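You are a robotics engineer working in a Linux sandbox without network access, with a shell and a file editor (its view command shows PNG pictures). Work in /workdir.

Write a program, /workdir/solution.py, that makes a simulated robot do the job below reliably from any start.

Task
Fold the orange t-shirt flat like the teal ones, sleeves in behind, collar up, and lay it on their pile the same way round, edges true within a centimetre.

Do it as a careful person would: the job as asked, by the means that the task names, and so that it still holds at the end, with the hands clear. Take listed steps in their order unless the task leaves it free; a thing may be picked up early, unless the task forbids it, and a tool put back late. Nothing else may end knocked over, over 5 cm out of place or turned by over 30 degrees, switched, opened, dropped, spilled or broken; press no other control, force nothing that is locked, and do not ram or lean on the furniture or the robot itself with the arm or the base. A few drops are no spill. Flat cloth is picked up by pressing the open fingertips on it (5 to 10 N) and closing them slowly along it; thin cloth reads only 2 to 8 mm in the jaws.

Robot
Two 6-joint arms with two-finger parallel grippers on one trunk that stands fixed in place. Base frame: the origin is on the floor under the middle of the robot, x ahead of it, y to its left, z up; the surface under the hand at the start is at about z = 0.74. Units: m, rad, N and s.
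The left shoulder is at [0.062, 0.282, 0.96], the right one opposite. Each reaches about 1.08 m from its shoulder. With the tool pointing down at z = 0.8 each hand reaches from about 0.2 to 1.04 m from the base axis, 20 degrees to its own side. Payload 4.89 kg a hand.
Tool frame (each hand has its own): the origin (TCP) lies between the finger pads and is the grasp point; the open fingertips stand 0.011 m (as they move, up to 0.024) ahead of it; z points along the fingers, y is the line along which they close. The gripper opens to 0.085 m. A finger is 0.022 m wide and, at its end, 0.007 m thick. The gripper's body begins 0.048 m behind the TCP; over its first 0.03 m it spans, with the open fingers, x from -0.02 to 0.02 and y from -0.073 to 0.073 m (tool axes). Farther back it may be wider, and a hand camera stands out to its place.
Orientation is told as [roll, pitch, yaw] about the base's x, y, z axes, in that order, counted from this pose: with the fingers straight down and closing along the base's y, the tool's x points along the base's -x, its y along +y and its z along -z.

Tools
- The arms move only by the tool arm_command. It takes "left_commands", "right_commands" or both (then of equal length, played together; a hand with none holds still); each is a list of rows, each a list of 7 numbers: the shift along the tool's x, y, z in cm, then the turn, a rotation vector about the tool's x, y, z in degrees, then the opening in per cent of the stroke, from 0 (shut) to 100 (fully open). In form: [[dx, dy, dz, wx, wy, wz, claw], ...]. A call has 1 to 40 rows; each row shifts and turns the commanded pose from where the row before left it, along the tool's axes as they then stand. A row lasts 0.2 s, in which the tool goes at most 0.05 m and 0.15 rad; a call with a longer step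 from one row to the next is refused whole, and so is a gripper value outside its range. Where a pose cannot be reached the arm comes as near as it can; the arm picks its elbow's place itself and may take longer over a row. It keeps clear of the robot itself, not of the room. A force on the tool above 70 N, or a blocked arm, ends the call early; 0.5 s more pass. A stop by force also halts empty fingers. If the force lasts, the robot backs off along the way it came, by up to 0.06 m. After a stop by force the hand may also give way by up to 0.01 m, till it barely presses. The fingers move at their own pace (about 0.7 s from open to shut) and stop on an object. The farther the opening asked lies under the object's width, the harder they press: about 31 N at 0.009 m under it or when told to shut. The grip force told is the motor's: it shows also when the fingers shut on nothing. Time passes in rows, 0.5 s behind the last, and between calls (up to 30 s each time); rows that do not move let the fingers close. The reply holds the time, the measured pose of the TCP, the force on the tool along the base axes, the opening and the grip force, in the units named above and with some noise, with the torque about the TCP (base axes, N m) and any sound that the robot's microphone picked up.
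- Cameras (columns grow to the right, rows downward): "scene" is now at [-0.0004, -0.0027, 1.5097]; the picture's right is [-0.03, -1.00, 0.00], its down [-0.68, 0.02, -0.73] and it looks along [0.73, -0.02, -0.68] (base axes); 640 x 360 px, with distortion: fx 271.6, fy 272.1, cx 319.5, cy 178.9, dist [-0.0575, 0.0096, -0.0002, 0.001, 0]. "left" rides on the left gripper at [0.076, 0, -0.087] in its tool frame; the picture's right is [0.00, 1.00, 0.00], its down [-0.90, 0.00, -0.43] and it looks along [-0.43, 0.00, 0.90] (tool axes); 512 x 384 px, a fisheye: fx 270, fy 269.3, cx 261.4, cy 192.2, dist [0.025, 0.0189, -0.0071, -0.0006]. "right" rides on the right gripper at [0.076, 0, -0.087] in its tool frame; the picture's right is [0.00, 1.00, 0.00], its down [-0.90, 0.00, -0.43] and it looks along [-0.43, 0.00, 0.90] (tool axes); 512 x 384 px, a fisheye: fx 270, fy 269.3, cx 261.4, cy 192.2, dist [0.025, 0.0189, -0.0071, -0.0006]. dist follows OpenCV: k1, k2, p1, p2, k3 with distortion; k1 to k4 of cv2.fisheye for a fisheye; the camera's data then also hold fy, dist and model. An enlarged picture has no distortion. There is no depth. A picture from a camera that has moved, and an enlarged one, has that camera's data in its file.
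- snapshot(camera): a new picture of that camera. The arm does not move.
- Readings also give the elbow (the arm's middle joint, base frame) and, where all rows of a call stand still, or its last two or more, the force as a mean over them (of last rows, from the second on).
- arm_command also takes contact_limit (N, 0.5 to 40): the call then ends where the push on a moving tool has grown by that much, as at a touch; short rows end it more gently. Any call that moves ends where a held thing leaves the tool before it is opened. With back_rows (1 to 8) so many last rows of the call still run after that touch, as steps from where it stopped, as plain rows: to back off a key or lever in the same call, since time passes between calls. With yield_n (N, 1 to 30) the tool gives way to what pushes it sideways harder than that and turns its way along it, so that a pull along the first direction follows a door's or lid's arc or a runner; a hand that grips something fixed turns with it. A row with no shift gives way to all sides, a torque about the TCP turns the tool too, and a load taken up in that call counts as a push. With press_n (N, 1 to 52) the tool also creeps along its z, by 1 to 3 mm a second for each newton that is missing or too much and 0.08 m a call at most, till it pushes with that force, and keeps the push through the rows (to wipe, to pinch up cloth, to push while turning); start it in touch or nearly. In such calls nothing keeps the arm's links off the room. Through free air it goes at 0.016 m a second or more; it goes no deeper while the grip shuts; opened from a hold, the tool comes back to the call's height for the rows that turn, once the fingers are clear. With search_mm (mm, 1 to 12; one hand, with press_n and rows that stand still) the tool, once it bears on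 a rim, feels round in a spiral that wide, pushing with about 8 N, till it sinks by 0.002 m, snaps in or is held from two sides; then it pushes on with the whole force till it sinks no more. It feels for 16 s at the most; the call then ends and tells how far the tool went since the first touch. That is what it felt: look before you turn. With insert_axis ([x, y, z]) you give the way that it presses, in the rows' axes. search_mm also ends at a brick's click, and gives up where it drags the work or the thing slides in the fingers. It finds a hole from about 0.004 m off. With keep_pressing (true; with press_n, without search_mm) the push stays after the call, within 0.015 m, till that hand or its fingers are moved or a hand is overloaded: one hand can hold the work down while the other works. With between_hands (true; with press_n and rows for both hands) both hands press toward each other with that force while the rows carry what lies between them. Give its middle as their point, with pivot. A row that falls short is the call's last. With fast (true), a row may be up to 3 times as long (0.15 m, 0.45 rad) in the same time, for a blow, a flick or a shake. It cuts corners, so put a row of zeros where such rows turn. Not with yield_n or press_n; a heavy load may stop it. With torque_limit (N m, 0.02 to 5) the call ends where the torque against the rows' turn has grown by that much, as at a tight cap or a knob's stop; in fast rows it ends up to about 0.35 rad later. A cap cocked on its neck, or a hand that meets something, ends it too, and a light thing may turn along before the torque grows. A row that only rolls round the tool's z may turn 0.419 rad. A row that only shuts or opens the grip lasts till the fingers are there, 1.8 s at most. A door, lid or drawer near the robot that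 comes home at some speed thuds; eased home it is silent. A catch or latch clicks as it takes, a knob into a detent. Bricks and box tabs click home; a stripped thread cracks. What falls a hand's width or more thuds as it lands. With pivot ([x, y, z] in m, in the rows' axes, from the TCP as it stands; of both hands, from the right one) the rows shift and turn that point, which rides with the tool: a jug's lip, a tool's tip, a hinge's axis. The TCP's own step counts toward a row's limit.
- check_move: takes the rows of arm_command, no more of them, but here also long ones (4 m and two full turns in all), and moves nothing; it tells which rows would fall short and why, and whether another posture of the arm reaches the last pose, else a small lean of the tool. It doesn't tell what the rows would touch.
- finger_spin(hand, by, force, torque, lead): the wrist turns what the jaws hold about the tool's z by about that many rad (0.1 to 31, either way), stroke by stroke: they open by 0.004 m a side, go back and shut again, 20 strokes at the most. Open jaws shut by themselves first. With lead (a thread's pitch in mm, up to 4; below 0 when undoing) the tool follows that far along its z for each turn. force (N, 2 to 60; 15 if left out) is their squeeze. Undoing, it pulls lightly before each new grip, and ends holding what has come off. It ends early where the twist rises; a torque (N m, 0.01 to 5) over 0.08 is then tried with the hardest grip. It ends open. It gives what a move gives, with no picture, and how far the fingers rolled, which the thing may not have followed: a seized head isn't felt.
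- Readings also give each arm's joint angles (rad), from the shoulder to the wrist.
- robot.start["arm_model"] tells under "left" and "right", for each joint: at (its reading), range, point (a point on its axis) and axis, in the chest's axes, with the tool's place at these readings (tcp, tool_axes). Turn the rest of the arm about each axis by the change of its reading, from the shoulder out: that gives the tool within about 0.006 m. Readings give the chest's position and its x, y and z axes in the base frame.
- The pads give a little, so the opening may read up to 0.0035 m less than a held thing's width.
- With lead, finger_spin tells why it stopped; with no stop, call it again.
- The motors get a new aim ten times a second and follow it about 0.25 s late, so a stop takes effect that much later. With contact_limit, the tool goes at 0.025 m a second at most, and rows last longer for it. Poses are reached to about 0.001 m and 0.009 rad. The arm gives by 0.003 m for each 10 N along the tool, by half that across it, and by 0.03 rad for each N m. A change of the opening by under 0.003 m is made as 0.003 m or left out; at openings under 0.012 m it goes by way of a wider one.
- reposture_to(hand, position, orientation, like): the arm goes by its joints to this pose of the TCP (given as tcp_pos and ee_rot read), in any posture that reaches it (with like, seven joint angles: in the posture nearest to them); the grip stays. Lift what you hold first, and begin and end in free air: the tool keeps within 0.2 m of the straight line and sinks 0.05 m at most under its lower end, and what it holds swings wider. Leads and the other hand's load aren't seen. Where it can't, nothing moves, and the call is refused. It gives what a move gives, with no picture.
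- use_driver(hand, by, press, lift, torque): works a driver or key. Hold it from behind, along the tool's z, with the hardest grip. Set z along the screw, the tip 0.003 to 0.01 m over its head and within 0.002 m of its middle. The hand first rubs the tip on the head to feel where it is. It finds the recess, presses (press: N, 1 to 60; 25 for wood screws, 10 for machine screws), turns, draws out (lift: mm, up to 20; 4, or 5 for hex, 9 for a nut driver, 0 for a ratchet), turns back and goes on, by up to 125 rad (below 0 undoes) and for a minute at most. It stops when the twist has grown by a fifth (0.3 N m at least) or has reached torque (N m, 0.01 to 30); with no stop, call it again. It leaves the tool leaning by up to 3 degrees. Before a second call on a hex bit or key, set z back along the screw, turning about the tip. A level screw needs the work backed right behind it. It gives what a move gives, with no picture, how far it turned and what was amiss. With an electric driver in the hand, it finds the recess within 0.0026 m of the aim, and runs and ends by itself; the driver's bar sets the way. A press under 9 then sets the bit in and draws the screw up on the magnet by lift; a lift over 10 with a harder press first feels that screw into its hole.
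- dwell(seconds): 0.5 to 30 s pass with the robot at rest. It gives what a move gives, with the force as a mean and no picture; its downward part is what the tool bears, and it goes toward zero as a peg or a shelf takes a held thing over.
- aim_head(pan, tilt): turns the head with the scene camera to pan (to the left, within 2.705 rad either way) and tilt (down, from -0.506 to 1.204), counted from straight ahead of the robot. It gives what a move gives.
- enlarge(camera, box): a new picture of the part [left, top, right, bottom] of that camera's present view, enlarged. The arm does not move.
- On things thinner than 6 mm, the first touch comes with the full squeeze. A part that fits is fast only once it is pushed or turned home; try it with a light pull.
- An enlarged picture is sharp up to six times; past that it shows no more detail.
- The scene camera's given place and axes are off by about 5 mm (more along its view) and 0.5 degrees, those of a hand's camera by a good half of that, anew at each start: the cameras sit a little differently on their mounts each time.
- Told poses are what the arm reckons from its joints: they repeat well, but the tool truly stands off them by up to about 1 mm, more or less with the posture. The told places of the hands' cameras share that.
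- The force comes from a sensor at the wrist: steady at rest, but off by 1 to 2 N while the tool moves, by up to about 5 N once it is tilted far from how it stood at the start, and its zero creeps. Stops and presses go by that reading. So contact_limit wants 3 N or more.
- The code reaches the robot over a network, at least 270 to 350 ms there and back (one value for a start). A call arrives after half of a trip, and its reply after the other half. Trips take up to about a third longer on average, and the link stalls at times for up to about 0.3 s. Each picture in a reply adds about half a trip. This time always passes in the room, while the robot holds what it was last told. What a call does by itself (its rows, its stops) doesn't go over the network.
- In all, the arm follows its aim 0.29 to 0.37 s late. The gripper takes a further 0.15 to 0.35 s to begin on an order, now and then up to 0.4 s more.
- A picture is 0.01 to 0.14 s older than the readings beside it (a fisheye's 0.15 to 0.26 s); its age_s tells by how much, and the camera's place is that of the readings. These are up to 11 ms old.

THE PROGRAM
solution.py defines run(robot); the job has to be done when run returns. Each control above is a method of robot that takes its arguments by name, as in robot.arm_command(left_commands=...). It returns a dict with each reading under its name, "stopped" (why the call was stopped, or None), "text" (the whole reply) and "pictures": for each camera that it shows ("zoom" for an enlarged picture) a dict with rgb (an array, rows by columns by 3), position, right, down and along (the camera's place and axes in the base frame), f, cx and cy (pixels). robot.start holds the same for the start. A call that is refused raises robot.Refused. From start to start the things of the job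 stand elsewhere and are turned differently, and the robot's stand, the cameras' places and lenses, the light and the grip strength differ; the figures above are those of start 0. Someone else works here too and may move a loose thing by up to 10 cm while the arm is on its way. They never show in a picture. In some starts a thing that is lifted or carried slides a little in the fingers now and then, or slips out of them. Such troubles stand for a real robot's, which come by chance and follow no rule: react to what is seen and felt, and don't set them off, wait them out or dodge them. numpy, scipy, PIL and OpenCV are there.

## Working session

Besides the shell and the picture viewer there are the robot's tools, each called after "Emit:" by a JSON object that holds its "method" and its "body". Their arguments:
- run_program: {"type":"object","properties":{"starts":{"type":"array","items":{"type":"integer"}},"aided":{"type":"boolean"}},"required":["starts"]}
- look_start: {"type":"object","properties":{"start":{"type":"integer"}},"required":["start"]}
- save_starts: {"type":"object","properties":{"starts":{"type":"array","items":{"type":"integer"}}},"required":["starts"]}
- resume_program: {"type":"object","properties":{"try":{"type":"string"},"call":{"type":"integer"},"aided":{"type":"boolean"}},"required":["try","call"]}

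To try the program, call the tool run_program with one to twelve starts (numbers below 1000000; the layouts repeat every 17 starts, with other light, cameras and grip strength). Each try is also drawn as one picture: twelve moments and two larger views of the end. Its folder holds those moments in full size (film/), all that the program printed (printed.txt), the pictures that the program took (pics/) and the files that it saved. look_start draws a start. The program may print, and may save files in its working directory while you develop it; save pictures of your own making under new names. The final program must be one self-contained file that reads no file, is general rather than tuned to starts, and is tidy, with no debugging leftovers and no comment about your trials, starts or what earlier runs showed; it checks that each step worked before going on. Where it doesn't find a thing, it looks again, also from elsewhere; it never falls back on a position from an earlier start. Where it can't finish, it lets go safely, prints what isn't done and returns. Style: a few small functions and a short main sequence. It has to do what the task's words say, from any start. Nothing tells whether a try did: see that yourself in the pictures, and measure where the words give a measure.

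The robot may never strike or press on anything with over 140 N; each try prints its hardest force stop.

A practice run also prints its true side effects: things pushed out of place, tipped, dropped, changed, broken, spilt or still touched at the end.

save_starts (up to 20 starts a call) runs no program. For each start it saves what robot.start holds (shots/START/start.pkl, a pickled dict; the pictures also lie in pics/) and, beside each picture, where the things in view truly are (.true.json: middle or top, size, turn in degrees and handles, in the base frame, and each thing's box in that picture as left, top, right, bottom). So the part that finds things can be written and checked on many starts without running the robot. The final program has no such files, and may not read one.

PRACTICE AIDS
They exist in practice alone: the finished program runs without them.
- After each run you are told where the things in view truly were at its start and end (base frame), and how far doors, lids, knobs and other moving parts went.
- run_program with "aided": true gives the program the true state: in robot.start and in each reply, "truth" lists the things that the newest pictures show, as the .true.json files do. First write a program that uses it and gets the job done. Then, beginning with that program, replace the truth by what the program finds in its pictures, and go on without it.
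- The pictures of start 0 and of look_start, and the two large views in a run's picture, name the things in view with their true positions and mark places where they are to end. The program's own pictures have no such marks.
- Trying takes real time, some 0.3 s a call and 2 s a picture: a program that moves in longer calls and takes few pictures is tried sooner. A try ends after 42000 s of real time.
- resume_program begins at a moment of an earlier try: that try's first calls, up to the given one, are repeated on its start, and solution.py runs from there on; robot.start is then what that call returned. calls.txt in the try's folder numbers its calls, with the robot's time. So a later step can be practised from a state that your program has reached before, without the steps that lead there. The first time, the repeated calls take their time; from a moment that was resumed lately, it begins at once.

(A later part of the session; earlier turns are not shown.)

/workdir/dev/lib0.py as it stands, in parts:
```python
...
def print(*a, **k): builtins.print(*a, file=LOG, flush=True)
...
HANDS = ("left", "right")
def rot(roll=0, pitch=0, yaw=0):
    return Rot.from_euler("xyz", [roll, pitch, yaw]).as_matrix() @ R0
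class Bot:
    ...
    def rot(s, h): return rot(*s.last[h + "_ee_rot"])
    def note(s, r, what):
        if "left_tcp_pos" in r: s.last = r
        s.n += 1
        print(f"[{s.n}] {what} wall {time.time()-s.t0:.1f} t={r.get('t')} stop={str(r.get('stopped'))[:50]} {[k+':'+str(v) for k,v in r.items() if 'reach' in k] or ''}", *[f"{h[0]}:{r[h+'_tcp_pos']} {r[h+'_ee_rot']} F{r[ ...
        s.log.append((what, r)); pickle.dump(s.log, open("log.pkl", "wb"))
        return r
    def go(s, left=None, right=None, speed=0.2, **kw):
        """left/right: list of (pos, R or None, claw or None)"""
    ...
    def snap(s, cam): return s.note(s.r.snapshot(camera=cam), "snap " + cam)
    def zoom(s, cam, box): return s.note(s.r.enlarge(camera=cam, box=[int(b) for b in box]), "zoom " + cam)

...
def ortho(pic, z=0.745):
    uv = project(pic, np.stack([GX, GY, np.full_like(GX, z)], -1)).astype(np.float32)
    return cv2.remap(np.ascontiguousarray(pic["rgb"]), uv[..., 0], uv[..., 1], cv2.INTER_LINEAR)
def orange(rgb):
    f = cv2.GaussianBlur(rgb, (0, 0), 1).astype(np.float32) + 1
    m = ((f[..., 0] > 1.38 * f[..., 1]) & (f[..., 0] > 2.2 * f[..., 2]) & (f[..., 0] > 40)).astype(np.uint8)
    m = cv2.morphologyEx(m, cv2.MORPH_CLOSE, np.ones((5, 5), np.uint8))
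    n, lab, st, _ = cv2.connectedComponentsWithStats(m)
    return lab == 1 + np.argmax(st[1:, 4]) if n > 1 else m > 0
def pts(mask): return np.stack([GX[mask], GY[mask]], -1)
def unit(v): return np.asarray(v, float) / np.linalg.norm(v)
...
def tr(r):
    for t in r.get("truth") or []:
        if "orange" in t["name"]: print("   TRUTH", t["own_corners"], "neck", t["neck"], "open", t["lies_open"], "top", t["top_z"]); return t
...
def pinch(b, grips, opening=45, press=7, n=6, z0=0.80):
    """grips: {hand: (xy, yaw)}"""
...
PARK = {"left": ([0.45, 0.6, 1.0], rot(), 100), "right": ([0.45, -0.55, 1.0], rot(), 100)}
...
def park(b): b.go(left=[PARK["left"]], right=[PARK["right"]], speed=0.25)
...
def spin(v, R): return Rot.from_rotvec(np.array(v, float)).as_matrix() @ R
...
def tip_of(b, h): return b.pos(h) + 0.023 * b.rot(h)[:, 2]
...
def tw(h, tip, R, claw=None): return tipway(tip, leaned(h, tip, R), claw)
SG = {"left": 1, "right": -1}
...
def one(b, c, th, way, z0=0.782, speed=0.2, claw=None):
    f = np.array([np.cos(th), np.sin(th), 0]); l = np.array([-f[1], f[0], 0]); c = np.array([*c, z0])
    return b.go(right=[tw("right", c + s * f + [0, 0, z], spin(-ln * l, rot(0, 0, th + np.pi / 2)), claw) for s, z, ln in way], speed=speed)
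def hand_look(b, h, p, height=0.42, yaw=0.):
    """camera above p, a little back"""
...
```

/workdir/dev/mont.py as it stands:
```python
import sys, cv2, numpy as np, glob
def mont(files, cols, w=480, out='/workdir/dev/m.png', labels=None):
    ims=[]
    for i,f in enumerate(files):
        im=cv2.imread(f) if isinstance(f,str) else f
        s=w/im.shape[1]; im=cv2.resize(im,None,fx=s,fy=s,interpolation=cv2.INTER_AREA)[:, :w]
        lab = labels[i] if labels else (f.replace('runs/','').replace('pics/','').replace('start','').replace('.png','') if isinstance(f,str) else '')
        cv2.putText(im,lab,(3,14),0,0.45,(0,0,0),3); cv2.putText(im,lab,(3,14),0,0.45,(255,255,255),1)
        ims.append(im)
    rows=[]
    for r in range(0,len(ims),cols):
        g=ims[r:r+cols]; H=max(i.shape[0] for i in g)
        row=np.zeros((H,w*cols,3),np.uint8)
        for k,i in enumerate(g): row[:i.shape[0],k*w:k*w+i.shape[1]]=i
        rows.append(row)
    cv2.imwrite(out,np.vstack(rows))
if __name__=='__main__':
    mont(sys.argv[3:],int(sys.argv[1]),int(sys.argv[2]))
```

View /workdir/dev/m.png

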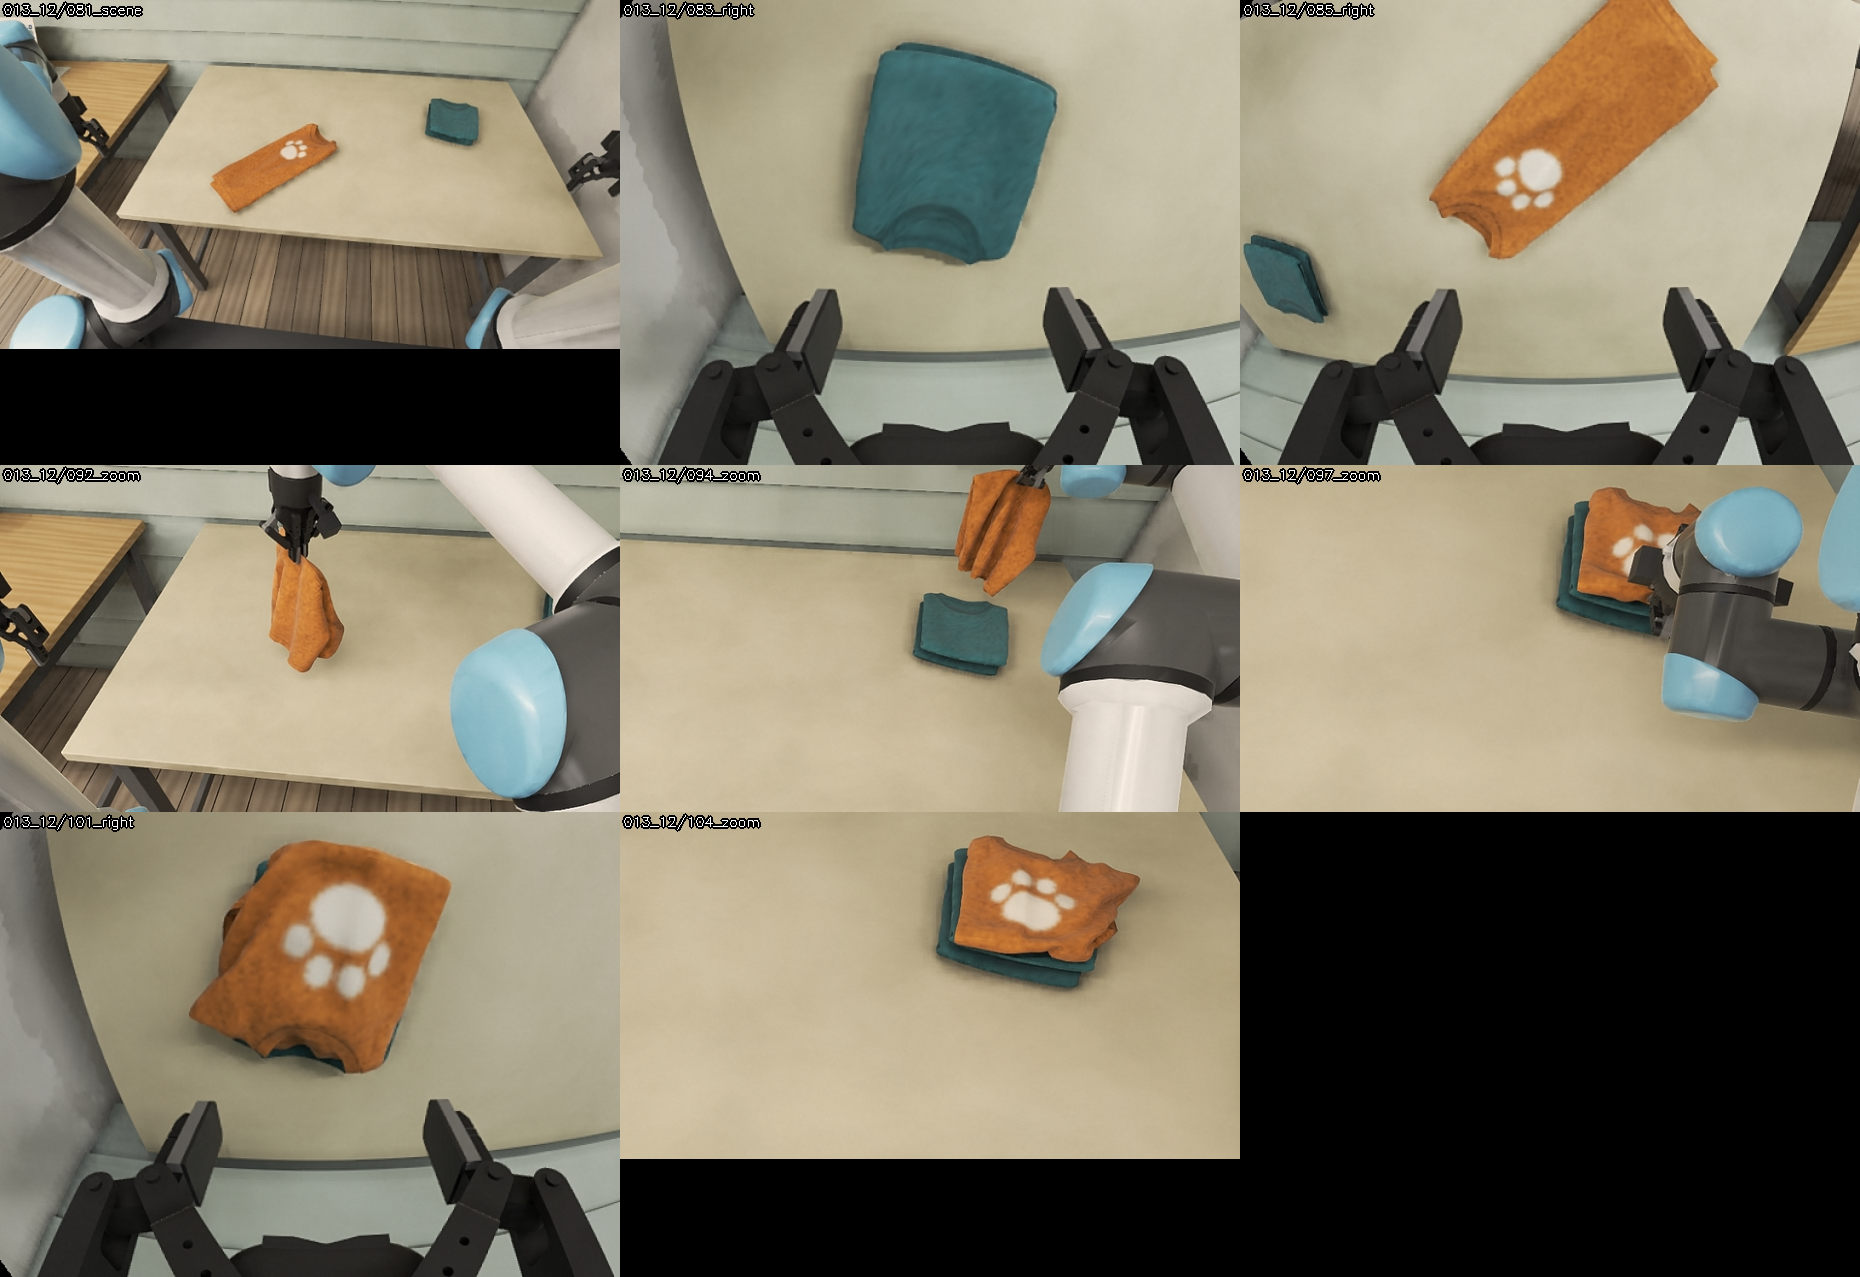

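```bash
cd /workdir; cat > dev/e12.py <<'E'
def run(robot):
    b = Bot(robot)
    c, th = [0.943, -0.437], np.radians(-13)
    r = b.snap("scene")
    T = [t for t in r["truth"] if "teal" in t["name"]]
    if T:
        t = max(T, key=lambda t: t["centre"][2]); c, th = t["centre"][:2], np.radians(t["yaw"] + 90); print(T)
    a = unit([1, -1]); g = np.array([0.69, 0.19]) - 0.004 * a
    pinch(b, {"right": (g, np.pi / 4)}, n=3, press=9, opening=85)
    one(b, g, -np.pi / 4, [(0.01, 0.02, 0), (0.11, 0.10, 0)], z0=0.742)
    tr(b.zoom("scene", [200, 70, 400, 230]))
    one(b, g, -np.pi / 4, [(0.2, 0.19, 0), (0.2, 0.27, 0)], z0=0.742)
    tr(b.zoom("scene", [230, 30, 430, 190]))
    one(b, c, th, [(0.125, 0.235, 0)], speed=0.25)
    b.zoom("scene", [350, 20, 550, 170])
    one(b, c, th, [(0.12, 0.21, 0), (0.01, 0.105, 0.35), (-0.085, 0.018, 0.7)], speed=0.15)
    one(b, c, th, [(-0.085, 0.018, 0.7)], claw=25)
    one(b, c, th, [(-0.13, 0.04, 0.7), (-0.15, 0.10, 0.7)], claw=25)
    hand_look(b, "right", c, 0.33)
    park(b)
    tr(b.zoom("scene", [380, 80, 530, 180]))
E
cat dev/lib0.py dev/e12.py > solution.py
```

```text
(no output)
```

Emit:
{"method": "resume_program", "body": {"try": "012_start12", "call": 56, "aided": true}}

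```text
start 12: the program ran to its end; ended at 189 s after 17 calls; force stops 0; side effects: none; picture: runs/014_start12/film.png
truly, at the start (base frame, m): orange t-shirt middle [0.85, -0.078, 0.766], its own corners (two of the hem, then the upper outer ends) [[0.865, -0.09, 0.741], [0.849, -0.025, 0.741], [0.839, 0.016, 0.745], [0.892, -0.168, 0.741]], the middle of its top edge [0.883, 0.032, 0.741], 24% lying open
truly, at the end (base frame, m): orange t-shirt middle [0.938, -0.428, 0.8], its own corners (two of the hem, then the upper outer ends) [[1.03, -0.461, 0.802], [1.025, -0.51, 0.783], [0.971, -0.378, 0.81], [0.972, -0.474, 0.787]], the middle of its top edge [1.034, -0.437, 0.823], 25% lying open
```

```bash
cd /workdir; grep -E "TRUTH|close|teal" runs/014_start12/log.txt | cut -c1-400; python3 dev/mont.py 3 620 runs/014_start12/pics/*zoom.png runs/014_start12/pics/*right.png
```

```text
[4] close wall 166.9 t=165.6 stop=None  l:[0.4506, 0.5991, 1.0003] [0.003, 0.0, -0.002] F[-0.5, 0.7, -1.0] w0.0853 r:[0.689, 0.1918, 0.7695] [-0.005, -0.004, 0.787] F[1.8, -0.2, 9.4] w0.0065
   TRUTH [[0.694, 0.234, 0.742], [0.633, 0.21, 0.742], [0.823, 0.139, 0.756], [0.735, 0.093, 0.741]] neck [0.835, 0.045, 0.742] open 0.3 top 0.864
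   TRUTH [[0.835, 0.055, 0.832], [0.792, 0.037, 0.794], [0.898, 0.081, 0.927], [0.811, 0.043, 0.895]] neck [0.892, 0.045, 0.852] open 0.11 top 1.044
   TRUTH [[1.03, -0.461, 0.802], [1.025, -0.51, 0.783], [0.971, -0.378, 0.81], [0.972, -0.474, 0.787]] neck [1.034, -0.437, 0.823] open 0.25 top 0.828
```

View /workdir/dev/m.png

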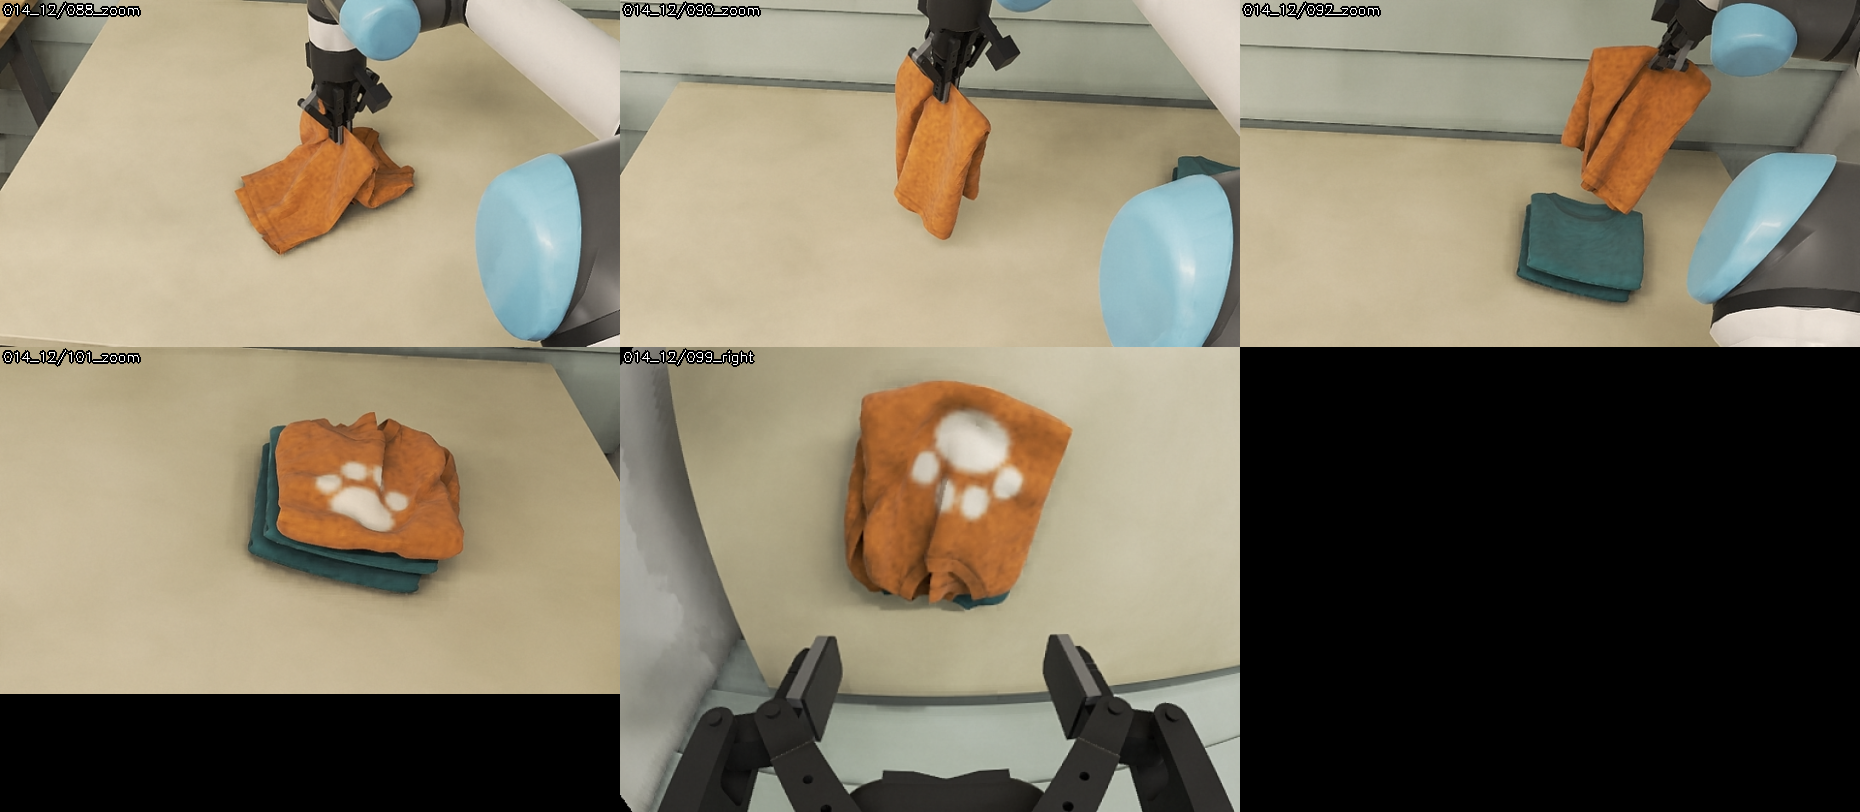

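```bash
cd /workdir; cat >> dev/lib0.py <<'E'
def axes(th): return np.array([np.cos(th), np.sin(th), 0]), np.array([-np.sin(th), np.cos(th), 0])
def duo(c, th, D, s, z, ln, splay=0.25, claw=None):
    f, l = axes(th); c = np.array([*c, 0.742])
    return {h: tw(h, c + s * f + SG[h] * D / 2 * l + [0, 0, z], spin(-ln * l, spin(-SG[h] * splay * f, rot(0, 0, th - SG[h] * np.pi / 2))), claw) for h in HANDS}
def go2(b, poses, **kw): return b.go(**{h: [p[h] for p in poses] for h in poses[0]}, **kw)
def close(b, hands, opening, press=9, n=3):
    b.note(b.r.arm_command(**{h + "_commands": [[0, 0, 0, 0, 0, 0, opening]] * 2 + [[0, 0, 0, 0, 0, 0, opening * (1 - (i + 1) / n)] for i in range(n)] for h in hands}, press_n=press), "close")
    for h in hands: b.claw[h] = 0
def rect(P, th):
    best = min(th + np.radians(np.arange(-25, 25, 0.5)), key=lambda t: np.prod([np.diff(np.percentile(P @ a[:2], [0.5, 99.5])) for a in axes(t)]))
    f, l = [a[:2] for a in axes(best)]
    (f0, f1), (l0, l1) = np.percentile(P @ f, [0.1, 99.9]), np.percentile(P @ l, [0.3, 99.7])
    c = f * (f0 + f1) / 2 + l * (l0 + l1) / 2
    print("rect", c, np.degrees(best), f1 - f0, l1 - l0)
    return c, best, f1 - f0, l1 - l0
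def hitch(p, th, z, tilt, claw=None):
    f, l = axes(th)
    return tw("right", [*p, z], spin(-tilt * l, rot(0, 0, th + np.pi / 2)), claw)
E
cat > dev/e13.py <<'E'
def run(robot):
    b = Bot(robot)
    pc, pth = np.array([0.943, -0.437]), np.radians(-13)
    th = -np.pi / 4; g = np.array([0.69, 0.19]) - 0.004 * axes(th)[0][:2]; D = 0.125
    go2(b, [duo(g, th, D + 0.1, 0, 0.12, 0, claw=55), duo(g, th, D, 0, 0.05, 0, claw=55), duo(g, th, D, 0, 0.012, 0)], speed=0.25)
    go2(b, [duo(g, th, D, 0, -0.015, 0)], contact_limit=4, speed=0.03)
    close(b, HANDS, 55)
    D += 0.008
    go2(b, [duo(g, th, D, 0.01, 0.02, 0), duo(g, th, D, 0.11, 0.11, 0), duo(g, th, D, 0.16, 0.19, 0), duo(g, th, D, 0.16, 0.245, 0)])
    tr(b.zoom("scene", [200, 30, 440, 200]))
    c, t2 = np.array([0.8, 0.09]), np.radians(55)
    p0, p1 = g + 0.16 * axes(th)[0][:2], c + 0.125 * axes(t2)[0][:2]
    go2(b, [duo(p0 + k * (p1 - p0), th + k * (t2 - th), D, 0, 0.245, 0) for k in (0.33, 0.66, 1)])
    tr(b.zoom("scene", [200, 30, 440, 200]))
    go2(b, [duo(c, t2, D, 0.12, 0.21, 0), duo(c, t2, D, 0.01, 0.105, 0.35), duo(c, t2, D, -0.095, 0.018, 0.65)], speed=0.15)
    go2(b, [duo(c, t2, D, -0.095, 0.018, 0.65, claw=22)])
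    go2(b, [duo(c, t2, D, -0.135, 0.04, 0.65), duo(c, t2, D + 0.1, -0.16, 0.12, 0.65)])
    b.go(left=[PARK["left"]], right=[([0.7, -0.1, 1.05], rot(0, 0, 0.8), 100)], speed=0.25)
    pic = hand_look(b, "right", c, 0.33)
    c, th, L, W = rect(pts(orange(ortho(pic, 0.757))), t2)
    f = axes(th)[0][:2]; e = c - L / 2 * f; T = 0.75
    up = np.array([*(np.cos(T) * f), np.sin(T)])
    def scoop(s, w, z=0.0):
        q = np.array([*(e + s * f), 0.7435 + z]) + up * (w / 2 + 0.007)
        return hitch(q[:2], th, q[2], T, w / 0.085 * 100)
    b.go(right=[scoop(-0.03, 0.055, 0.06), scoop(-0.01, 0.055)])
    b.go(right=[scoop(0.0, 0.055), scoop(0.028, 0.012)], speed=0.02)
    b.go(right=[(None, None, 0)])
    b.snap("right")
    p = tip_of(b, "right")[:2]; A = 0.135
    axle = p + A * f
    fp, lp = [a[:2] for a in axes(pth)]
    goal = pc + (A - 0.09) * fp
    way = [hitch(p, th, 0.77, T)]
    t1 = np.arctan2(*(axle - goal)[::-1])
    for k in (0.33, 0.66, 1):
        t = th + k * (t1 - th); q = axle + 0.08 * k * unit(goal - axle)
        way.append(hitch(q - A * axes(t)[0][:2], t, 0.77, 0.6))
    f1 = axes(t1)[0][:2]
    way += [hitch(goal + 0.17 * f1, t1, 0.82, 0.6), hitch(goal + 0.08 * f1, t1, 0.83, 0.6), hitch(goal - 0.03 * f1, t1, 0.82, 0.6), hitch(goal - (A - 0.03) * f1, t1, 0.805, 0.6)]
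    b.go(right=way[:6], speed=0.12)
    tr(b.zoom("scene", [300, 70, 520, 220]))
    b.go(right=way[6:], speed=0.12)
    tr(b.zoom("scene", [350, 70, 540, 200]))
    way = []
    for k in np.arange(1, 7) / 6:
        t = t1 + k * (pth - t1)
        way.append(hitch(goal + 0.03 * (1 - k) * f1 - A * axes(t)[0][:2], t, 0.805, 0.6))
    b.go(right=way, speed=0.1)
    b.go(right=[(None, None, 25)])
    b.go(right=[hitch(goal - (A + 0.04) * fp, pth, 0.82, 0.6), hitch(goal - (A + 0.06) * fp, pth, 0.9, 0.6)])
    hand_look(b, "right", pc, 0.33)
    park(b)
    tr(b.zoom("scene", [380, 80, 530, 180]))
E
cat dev/lib0.py dev/e13.py > solution.py
cat > dev/dry.py <<'E'
# kinematic dry run with a fake robot (no pictures change)
import sys, os, pickle, numpy as np
os.chdir('/tmp'); sys.path.insert(0,'/workdir')
from scipy.spatial.transform import Rotation as Rot
import solution as S
L=pickle.load(open(sys.argv[1],'rb'))
pics={}
for w,r in L:
    for k,p in r.get('pictures',{}).items(): pics[k]=p
class Fake:
    def __init__(s):
        s.st=dict([r for w,r in L if 'left_tcp_pos' in r][-1]); s.start=s.st
    def arm_command(s,**kw):
        st=dict(s.st)
        for h in S.HANDS:
            if h+'_commands' not in kw: continue
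            p=np.array(st[h+'_tcp_pos']); R=S.rot(*st[h+'_ee_rot'])
            for row in kw[h+'_commands']:
                assert np.linalg.norm(row[:3])<=5.001 and np.linalg.norm(row[3:6])<8.6
                p=p+R@row[:3]/100; R=R@Rot.from_rotvec(np.radians(row[3:6])).as_matrix()
            st[h+'_tcp_pos']=p.round(4).tolist(); st[h+'_ee_rot']=Rot.from_matrix(R@S.R0).as_euler('xyz').round(3).tolist()
        st['stopped']=None; s.st=st; return st
    def snapshot(s,camera): return {'pictures':{camera:pics.get(camera)},'truth':[]}
    def enlarge(s,camera,box): return {'pictures':{'zoom':pics['zoom']},'truth':[]}
    def dwell(s,**k): return s.st
    def aim_head(s,**k): return s.st
S.run(Fake())
E
rm -f /tmp/log.txt; python3 - <<'E'
import re
s=open('/workdir/solution.py').read()
open('/tmp/sol_bak.py','w').write(s)
open('/workdir/solution.py','w').write(s.replace('c, th, L, W = rect(pts(orange(ortho(pic, 0.757))), t2)','th, L = t2, 0.225'))
E
python3 dev/dry.py /workdir/runs/014_start12/log.pkl; cut -c1-220 /tmp/log.txt | sed 's/F\[[^]]*\]//g'; cp /tmp/sol_bak.py solution.py
```

```text
[1] go20 wall 0.0 t=188.1 stop=None  l:[0.7354, 0.241, 0.7763] [0.0, -0.25, -2.356]  w0.0853 r:[0.639, 0.1446, 0.7763] [0.0, -0.25, 0.785]  w0.0853
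[2] go5 wall 0.0 t=188.1 stop=None  l:[0.7354, 0.241, 0.7493] [-0.0, -0.25, -2.356]  w0.0853 r:[0.639, 0.1446, 0.7493] [0.0, -0.25, 0.785]  w0.0853
[3] close wall 0.0 t=188.1 stop=None  l:[0.7354, 0.241, 0.7493] [0.0, -0.25, -2.356]  w0.0853 r:[0.639, 0.1446, 0.7493] [0.0, -0.25, 0.785]  w0.0853
[4] go10 wall 0.0 t=188.1 stop=None  l:[0.8497, 0.1314, 1.0094] [0.074, -0.216, -2.373]  w0.0853 r:[0.7493, 0.0286, 1.0093] [-0.0, -0.25, 0.785]  w0.0853
[5] zoom scene wall 0.0 t=None stop=None 
[6] go16 wall 0.0 t=188.1 stop=None  l:[0.8126, 0.2338, 1.0093] [0.0, -0.25, -0.611]  w0.0853 r:[0.9164, 0.1414, 1.0034] [-0.77, 0.099, 2.593]  w0.0853
[7] zoom scene wall 0.0 t=None stop=None 
[8] go13 wall 0.0 t=188.1 stop=None  l:[0.6786, 0.0425, 0.7777] [0.665, -0.198, -0.764]  w0.0853 r:[0.7969, -0.0403, 0.7777] [-0.665, -0.198, 2.684]  w0.0853
[9] go1 wall 0.0 t=188.1 stop=None  l:[0.6786, 0.0425, 0.7777] [0.665, -0.198, -0.764]  w0.0853 r:[0.7969, -0.0403, 0.7777] [-0.665, -0.198, 2.684]  w0.0853
[10] go5 wall 0.0 t=188.1 stop=None  l:[0.6004, 0.018, 0.8797] [0.665, -0.198, -0.764]  w0.0853 r:[0.8006, -0.1222, 0.8797] [-0.665, -0.198, 2.684]  w0.0853
[11] go14 wall 0.0 t=188.1 stop=None  l:[0.45, 0.6, 1.0] [-0.0, 0.0, -0.0]  w0.0853 r:[0.7, -0.1, 1.05] [0.0, -0.0, 0.8]  w0.0853
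[12] go6 wall 0.0 t=188.1 stop=None  l:[0.45, 0.6, 1.0] [-0.0, 0.0, -0.0]  w0.0853 r:[0.7849, 0.09, 0.9994] [-0.0, -0.16, 0.0]  w0.0853
[13] snap right wall 0.0 t=None stop=None 
[14] go20 wall 0.1 t=188.1 stop=None  l:[0.45, 0.6, 1.0] [-0.0, 0.0, -0.0]  w0.0853 r:[0.7352, -0.0025, 0.7838] [-0.75, 0.0, 2.531]  w0.0853
[15] go8 wall 0.1 t=188.1 stop=None  l:[0.45, 0.6, 1.0] [-0.0, 0.0, -0.0]  w0.0853 r:[0.748, 0.0157, 0.7692] [-0.75, 0.0, 2.531]  w0.0853
[16] go1 wall 0.1 t=188.1 stop=None  l:[0.45, 0.6, 1.0] [-0.0, 0.0, -0.0]  w0.0853 r:[0.748, 0.0157, 0.7692] [-0.75, 0.0, 2.531]  w0.0853
[17] snap right wall 0.1 t=None stop=None 
[18] go24 wall 0.1 t=188.1 stop=None  l:[0.45, 0.6, 1.0] [-0.0, 0.0, -0.0]  w0.0853 r:[0.9654, -0.3825, 0.849] [-0.552, 0.235, -2.882]  w0.0853
[19] zoom scene wall 0.1 t=None stop=None 
[20] go9 wall 0.1 t=188.1 stop=None  l:[0.45, 0.6, 1.0] [-0.0, 0.0, -0.0]  w0.0853 r:[1.0054, -0.5598, 0.8236] [-0.357, 0.532, -2.821]  w0.0853
[21] zoom scene wall 0.1 t=None stop=None 
[22] go19 wall 0.1 t=188.1 stop=None  l:[0.45, 0.6, 1.0] [-0.0, 0.0, -0.0]  w0.0853 r:[0.8427, -0.4138, 0.824] [-0.6, 0.0, 1.344]  w0.0853
[23] go1 wall 0.1 t=188.1 stop=None  l:[0.45, 0.6, 1.0] [-0.0, 0.0, -0.0]  w0.0853 r:[0.8427, -0.4138, 0.824] [-0.6, 0.0, 1.344]  w0.0853
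[24] go5 wall 0.1 t=188.1 stop=None  l:[0.45, 0.6, 1.0] [-0.0, 0.0, -0.0]  w0.0853 r:[0.7842, -0.4003, 0.919] [-0.6, -0.0, 1.344]  w0.0853
[25] go11 wall 0.1 t=188.1 stop=None  l:[0.45, 0.6, 1.0] [-0.0, 0.0, -0.0]  w0.0853 r:[0.9374, -0.437, 0.9998] [-0.0, -0.12, 0.0]  w0.0853
[26] snap right wall 0.1 t=None stop=None 
[27] go11 wall 0.1 t=188.1 stop=None  l:[0.45, 0.6, 1.0] [0.0, 0.0, 0.0]  w0.0853 r:[0.45, -0.55, 1.0] [0.0, 0.0, 0.0]  w0.0853
[28] zoom scene wall 0.1 t=None stop=None 
```

```bash
cd /workdir; sed -i 's/return tw("right", \[\*p, z\], spin(-tilt \* l, rot(0, 0, th + np.pi \/ 2)), claw)/return tw("right", [*p, z], spin(-tilt * l, rot(0, 0, th - np.pi \/ 2)), claw)/' dev/lib0.py; tail -2 dev/lib0.py; sed -i 's/np.array(\[0.8, 0.09\])/np.array([0.77, 0.07])/; s/(\[0.7, -0.1, 1.05\], rot(0, 0, 0.8), 100)/([0.7, -0.1, 1.05], rot(0, 0, 1.0), 100)/' dev/e13.py; cat dev/lib0.py dev/e13.py > solution.py
```

```text
    f, l = axes(th)
    return tw("right", [*p, z], spin(-tilt * l, rot(0, 0, th - np.pi / 2)), claw)
```

Emit:
{"method": "resume_program", "body": {"try": "012_start12", "call": 56, "aided": true}}

```text
start 12: the program ran to its end; ended at 220 s after 28 calls; force stops 0; side effects: none; picture: runs/015_start12/film.png
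truly, at the start (base frame, m): orange t-shirt middle [0.85, -0.078, 0.766], its own corners (two of the hem, then the upper outer ends) [[0.865, -0.09, 0.741], [0.849, -0.025, 0.741], [0.839, 0.016, 0.745], [0.892, -0.168, 0.741]], the middle of its top edge [0.883, 0.032, 0.741], 24% lying open
truly, at the end (base frame, m): orange t-shirt middle [0.917, -0.431, 0.791], its own corners (two of the hem, then the upper outer ends) [[1.017, -0.381, 0.791], [1.028, -0.518, 0.801], [0.98, -0.422, 0.802], [0.98, -0.444, 0.789]], the middle of its top edge [1.009, -0.419, 0.792], 26% lying open
```

```bash
cd /workdir; cut -c1-260 runs/015_start12/log.txt | sed 's/wall [0-9.]* //; s/l:\[0.45.*r:/r:/'; python3 dev/mont.py 3 620 runs/015_start12/pics/*.png
```

```text
[1] go20 t=153.9 stop=None  l:[0.7356, 0.2413, 0.7767] [-0.002, -0.255, -2.356] F[-0.4, 0.4, -0.3] w0.046 r:[0.6401, 0.1435, 0.7749] [0.0, -0.244, 0.777] F[-0.1, 0.5, 0.7] w0.0463
[2] go5 t=155.6 stop=stopped in row 4 (left hand): the force on the too  l:[0.7362, 0.2409, 0.7679] [0.0, -0.253, -2.356] F[-0.2, 0.4, 1.9] w0.046 r:[0.6402, 0.1437, 0.7663] [0.0, -0.244, 0.787] F[0.0, 1.1, 1.8] w0.0468
[3] close t=164.1 stop=None  l:[0.736, 0.2407, 0.7696] [0.007, -0.246, -2.358] F[-1.6, 0.7, 8.1] w0.0075 r:[0.6413, 0.1448, 0.7683] [0.002, -0.257, 0.785] F[-0.2, 2.1, 9.9] w0.0073
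[4] go10 t=167.0 stop=None  l:[0.8496, 0.1313, 1.0042] [0.068, -0.22, -2.372] F[-0.5, 0.7, -0.7] w0.0073 r:[0.7504, 0.0292, 1.0032] [0.0, -0.245, 0.785] F[-0.4, 1.4, -0.9] w0.0068
[5] zoom scene t=None stop=None 
   TRUTH [[0.826, 0.1, 0.784], [0.744, 0.046, 0.779], [0.842, 0.09, 0.849], [0.778, 0.066, 0.84]] neck [0.826, 0.061, 0.793] open 0.1 top 0.998
[6] go16 t=172.3 stop=None  l:[0.7828, 0.2128, 1.0092] [0.003, -0.248, -0.613] F[0.5, 1.2, -0.6] w0.0065 r:[0.889, 0.1234, 1.0053] [-0.606, 0.019, 2.602] F[-1.0, 1.7, -0.4] w0.0047
[7] zoom scene t=None stop=None 
   TRUTH [[0.81, 0.195, 0.788], [0.916, 0.113, 0.783], [0.842, 0.186, 0.837], [0.855, 0.153, 0.842]] neck [0.856, 0.195, 0.799] open 0.11 top 1.001
[8] go13 t=176.3 stop=None  l:[0.6498, 0.0213, 0.7778] [0.665, -0.2, -0.761] F[-0.1, -0.2, -0.1] w0.0065 r:[0.767, -0.0608, 0.7778] [-0.663, -0.201, 2.686] F[-0.8, 1.5, -0.1] w0.0047
[9] go1 t=178.2 stop=None  l:[0.6485, 0.0229, 0.7781] [0.665, -0.2, -0.761] F[-0.6, 0.1, 0.0] w0.0185 r:[0.7668, -0.0603, 0.7777] [-0.668, -0.194, 2.688] F[-0.1, 1.8, -0.4] w0.0187
[10] go5 t=180.1 stop=None  l:[0.5697, -0.0012, 0.8802] [0.663, -0.201, -0.772] F[-1.1, -0.2, -0.1] w0.0185 r:[0.7704, -0.1415, 0.8804] [-0.663, -0.201, 2.677] F[-0.5, 1.5, -0.4] w0.0187
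[11] go13 t=183.6 stop=None  l:[0.4472, 0.5988, 1.001] [-0.002, -0.007, 0.005] F[0.2, 0.0, -1.2] w0.0853 r:[0.6992, -0.1011, 1.0494] [0.0, 0.0, 1.0] F[0.4, -0.2, -0.6] w0.0853
[12] go8 t=186.2 stop=None  l:[0.4475, 0.5988, 1.0008] [0.002, -0.006, 0.005] F[0.0, 0.2, -1.0] w0.0853 r:[0.7744, 0.0712, 0.9992] [0.002, -0.077, 0.003] F[-0.2, 1.1, -1.6] w0.0853
[13] snap right t=None stop=None 
rect [0.76720652 0.06598676] 53.5 0.20604333642561923 0.20693018242437278
[14] go9 t=189.4 stop=None  l:[0.4475, 0.5984, 1.001] [0.002, -0.006, 0.005] F[-0.4, 0.4, -0.8] w0.0853 r:[0.7061, -0.018, 0.7844] [0.748, -0.009, -0.639] F[-0.1, 2.5, 0.4] w0.0551
[15] go8 t=192.0 stop=None  l:[0.4474, 0.5984, 1.0011] [0.002, -0.006, 0.005] F[-0.3, 0.3, -0.7] w0.0853 r:[0.7191, 0.0002, 0.7699] [0.749, 0.002, -0.637] F[-0.3, 1.4, 0.5] w0.012
[16] go1 t=193.9 stop=None  l:[0.4473, 0.5984, 1.0011] [0.002, -0.006, 0.005] F[-0.3, 0.4, -0.8] w0.0853 r:[0.7187, 0.0003, 0.7702] [0.754, 0.002, -0.635] F[-0.4, 2.1, 2.6] w0.0039
[17] snap right t=None stop=None 
[18] go24 t=200.1 stop=None  l:[0.4475, 0.5984, 1.0011] [0.002, -0.006, 0.005] F[-0.9, 0.5, -0.4] w0.0853 r:[0.962, -0.3839, 0.8474] [0.534, -0.251, 0.312] F[-0.4, 1.7, -0.5] w0.0039
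[19] zoom scene t=None stop=None 
   TRUTH [[0.902, -0.222, 0.746], [1.037, -0.217, 0.755], [0.939, -0.259, 0.755], [0.962, -0.266, 0.745]] neck [0.937, -0.221, 0.745] open 0.24 top 0.852
[20] go9 t=203.3 stop=None  l:[0.4476, 0.5982, 1.001] [0.002, -0.006, 0.005] F[-0.8, 0.6, -0.3] w0.0853 r:[1.0101, -0.5578, 0.8235] [0.309, -0.557, 0.384] F[-0.9, 1.8, -0.3] w0.0036
[21] zoom scene t=None stop=None 
   TRUTH [[0.946, -0.374, 0.791], [1.078, -0.346, 0.795], [0.989, -0.411, 0.796], [1.01, -0.408, 0.787]] neck [0.983, -0.381, 0.789] open 0.27 top 0.837
[22] go19 t=208.5 stop=None  l:[0.4475, 0.5985, 1.001] [0.002, -0.006, 0.005] F[-0.7, 0.4, -0.6] w0.0853 r:[0.8417, -0.414, 0.8248] [0.6, -0.002, -1.79] F[-0.8, 0.7, -0.1] w0.0036
[23] go1 t=210.0 stop=None  l:[0.4475, 0.5984, 1.001] [0.002, -0.006, 0.005] F[-0.8, 0.4, -0.8] w0.0853 r:[0.8426, -0.4137, 0.8249] [0.599, -0.002, -1.799] F[-0.7, 0.7, -0.9] w0.0216
[24] go5 t=211.9 stop=None  l:[0.4476, 0.5984, 1.0009] [0.002, -0.006, 0.005] F[-0.7, 0.5, -0.6] w0.0853 r:[0.7839, -0.4006, 0.9188] [0.599, -0.002, -1.799] F[0.1, 1.1, -0.4] w0.0216
[25] go14 t=215.7 stop=None  l:[0.4475, 0.5985, 1.0009] [0.002, -0.006, 0.005] F[-0.7, 0.9, -0.3] w0.0853 r:[0.9376, -0.4365, 0.9995] [0.0, -0.119, 0.005] F[-0.4, 2.2, 0.2] w0.0848
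[26] snap right t=None stop=None 
[27] go11 t=219.5 stop=None  r:[0.4503, -0.5501, 0.9988] [-0.002, 0.0, -0.004] F[0.7, 0.5, 0.4] w0.0848
[28] zoom scene t=None stop=None 
   TRUTH [[1.017, -0.381, 0.791], [1.028, -0.518, 0.801], [0.98, -0.422, 0.802], [0.98, -0.444, 0.789]] neck [1.009, -0.419, 0.792] open 0.26 top 0.822
```

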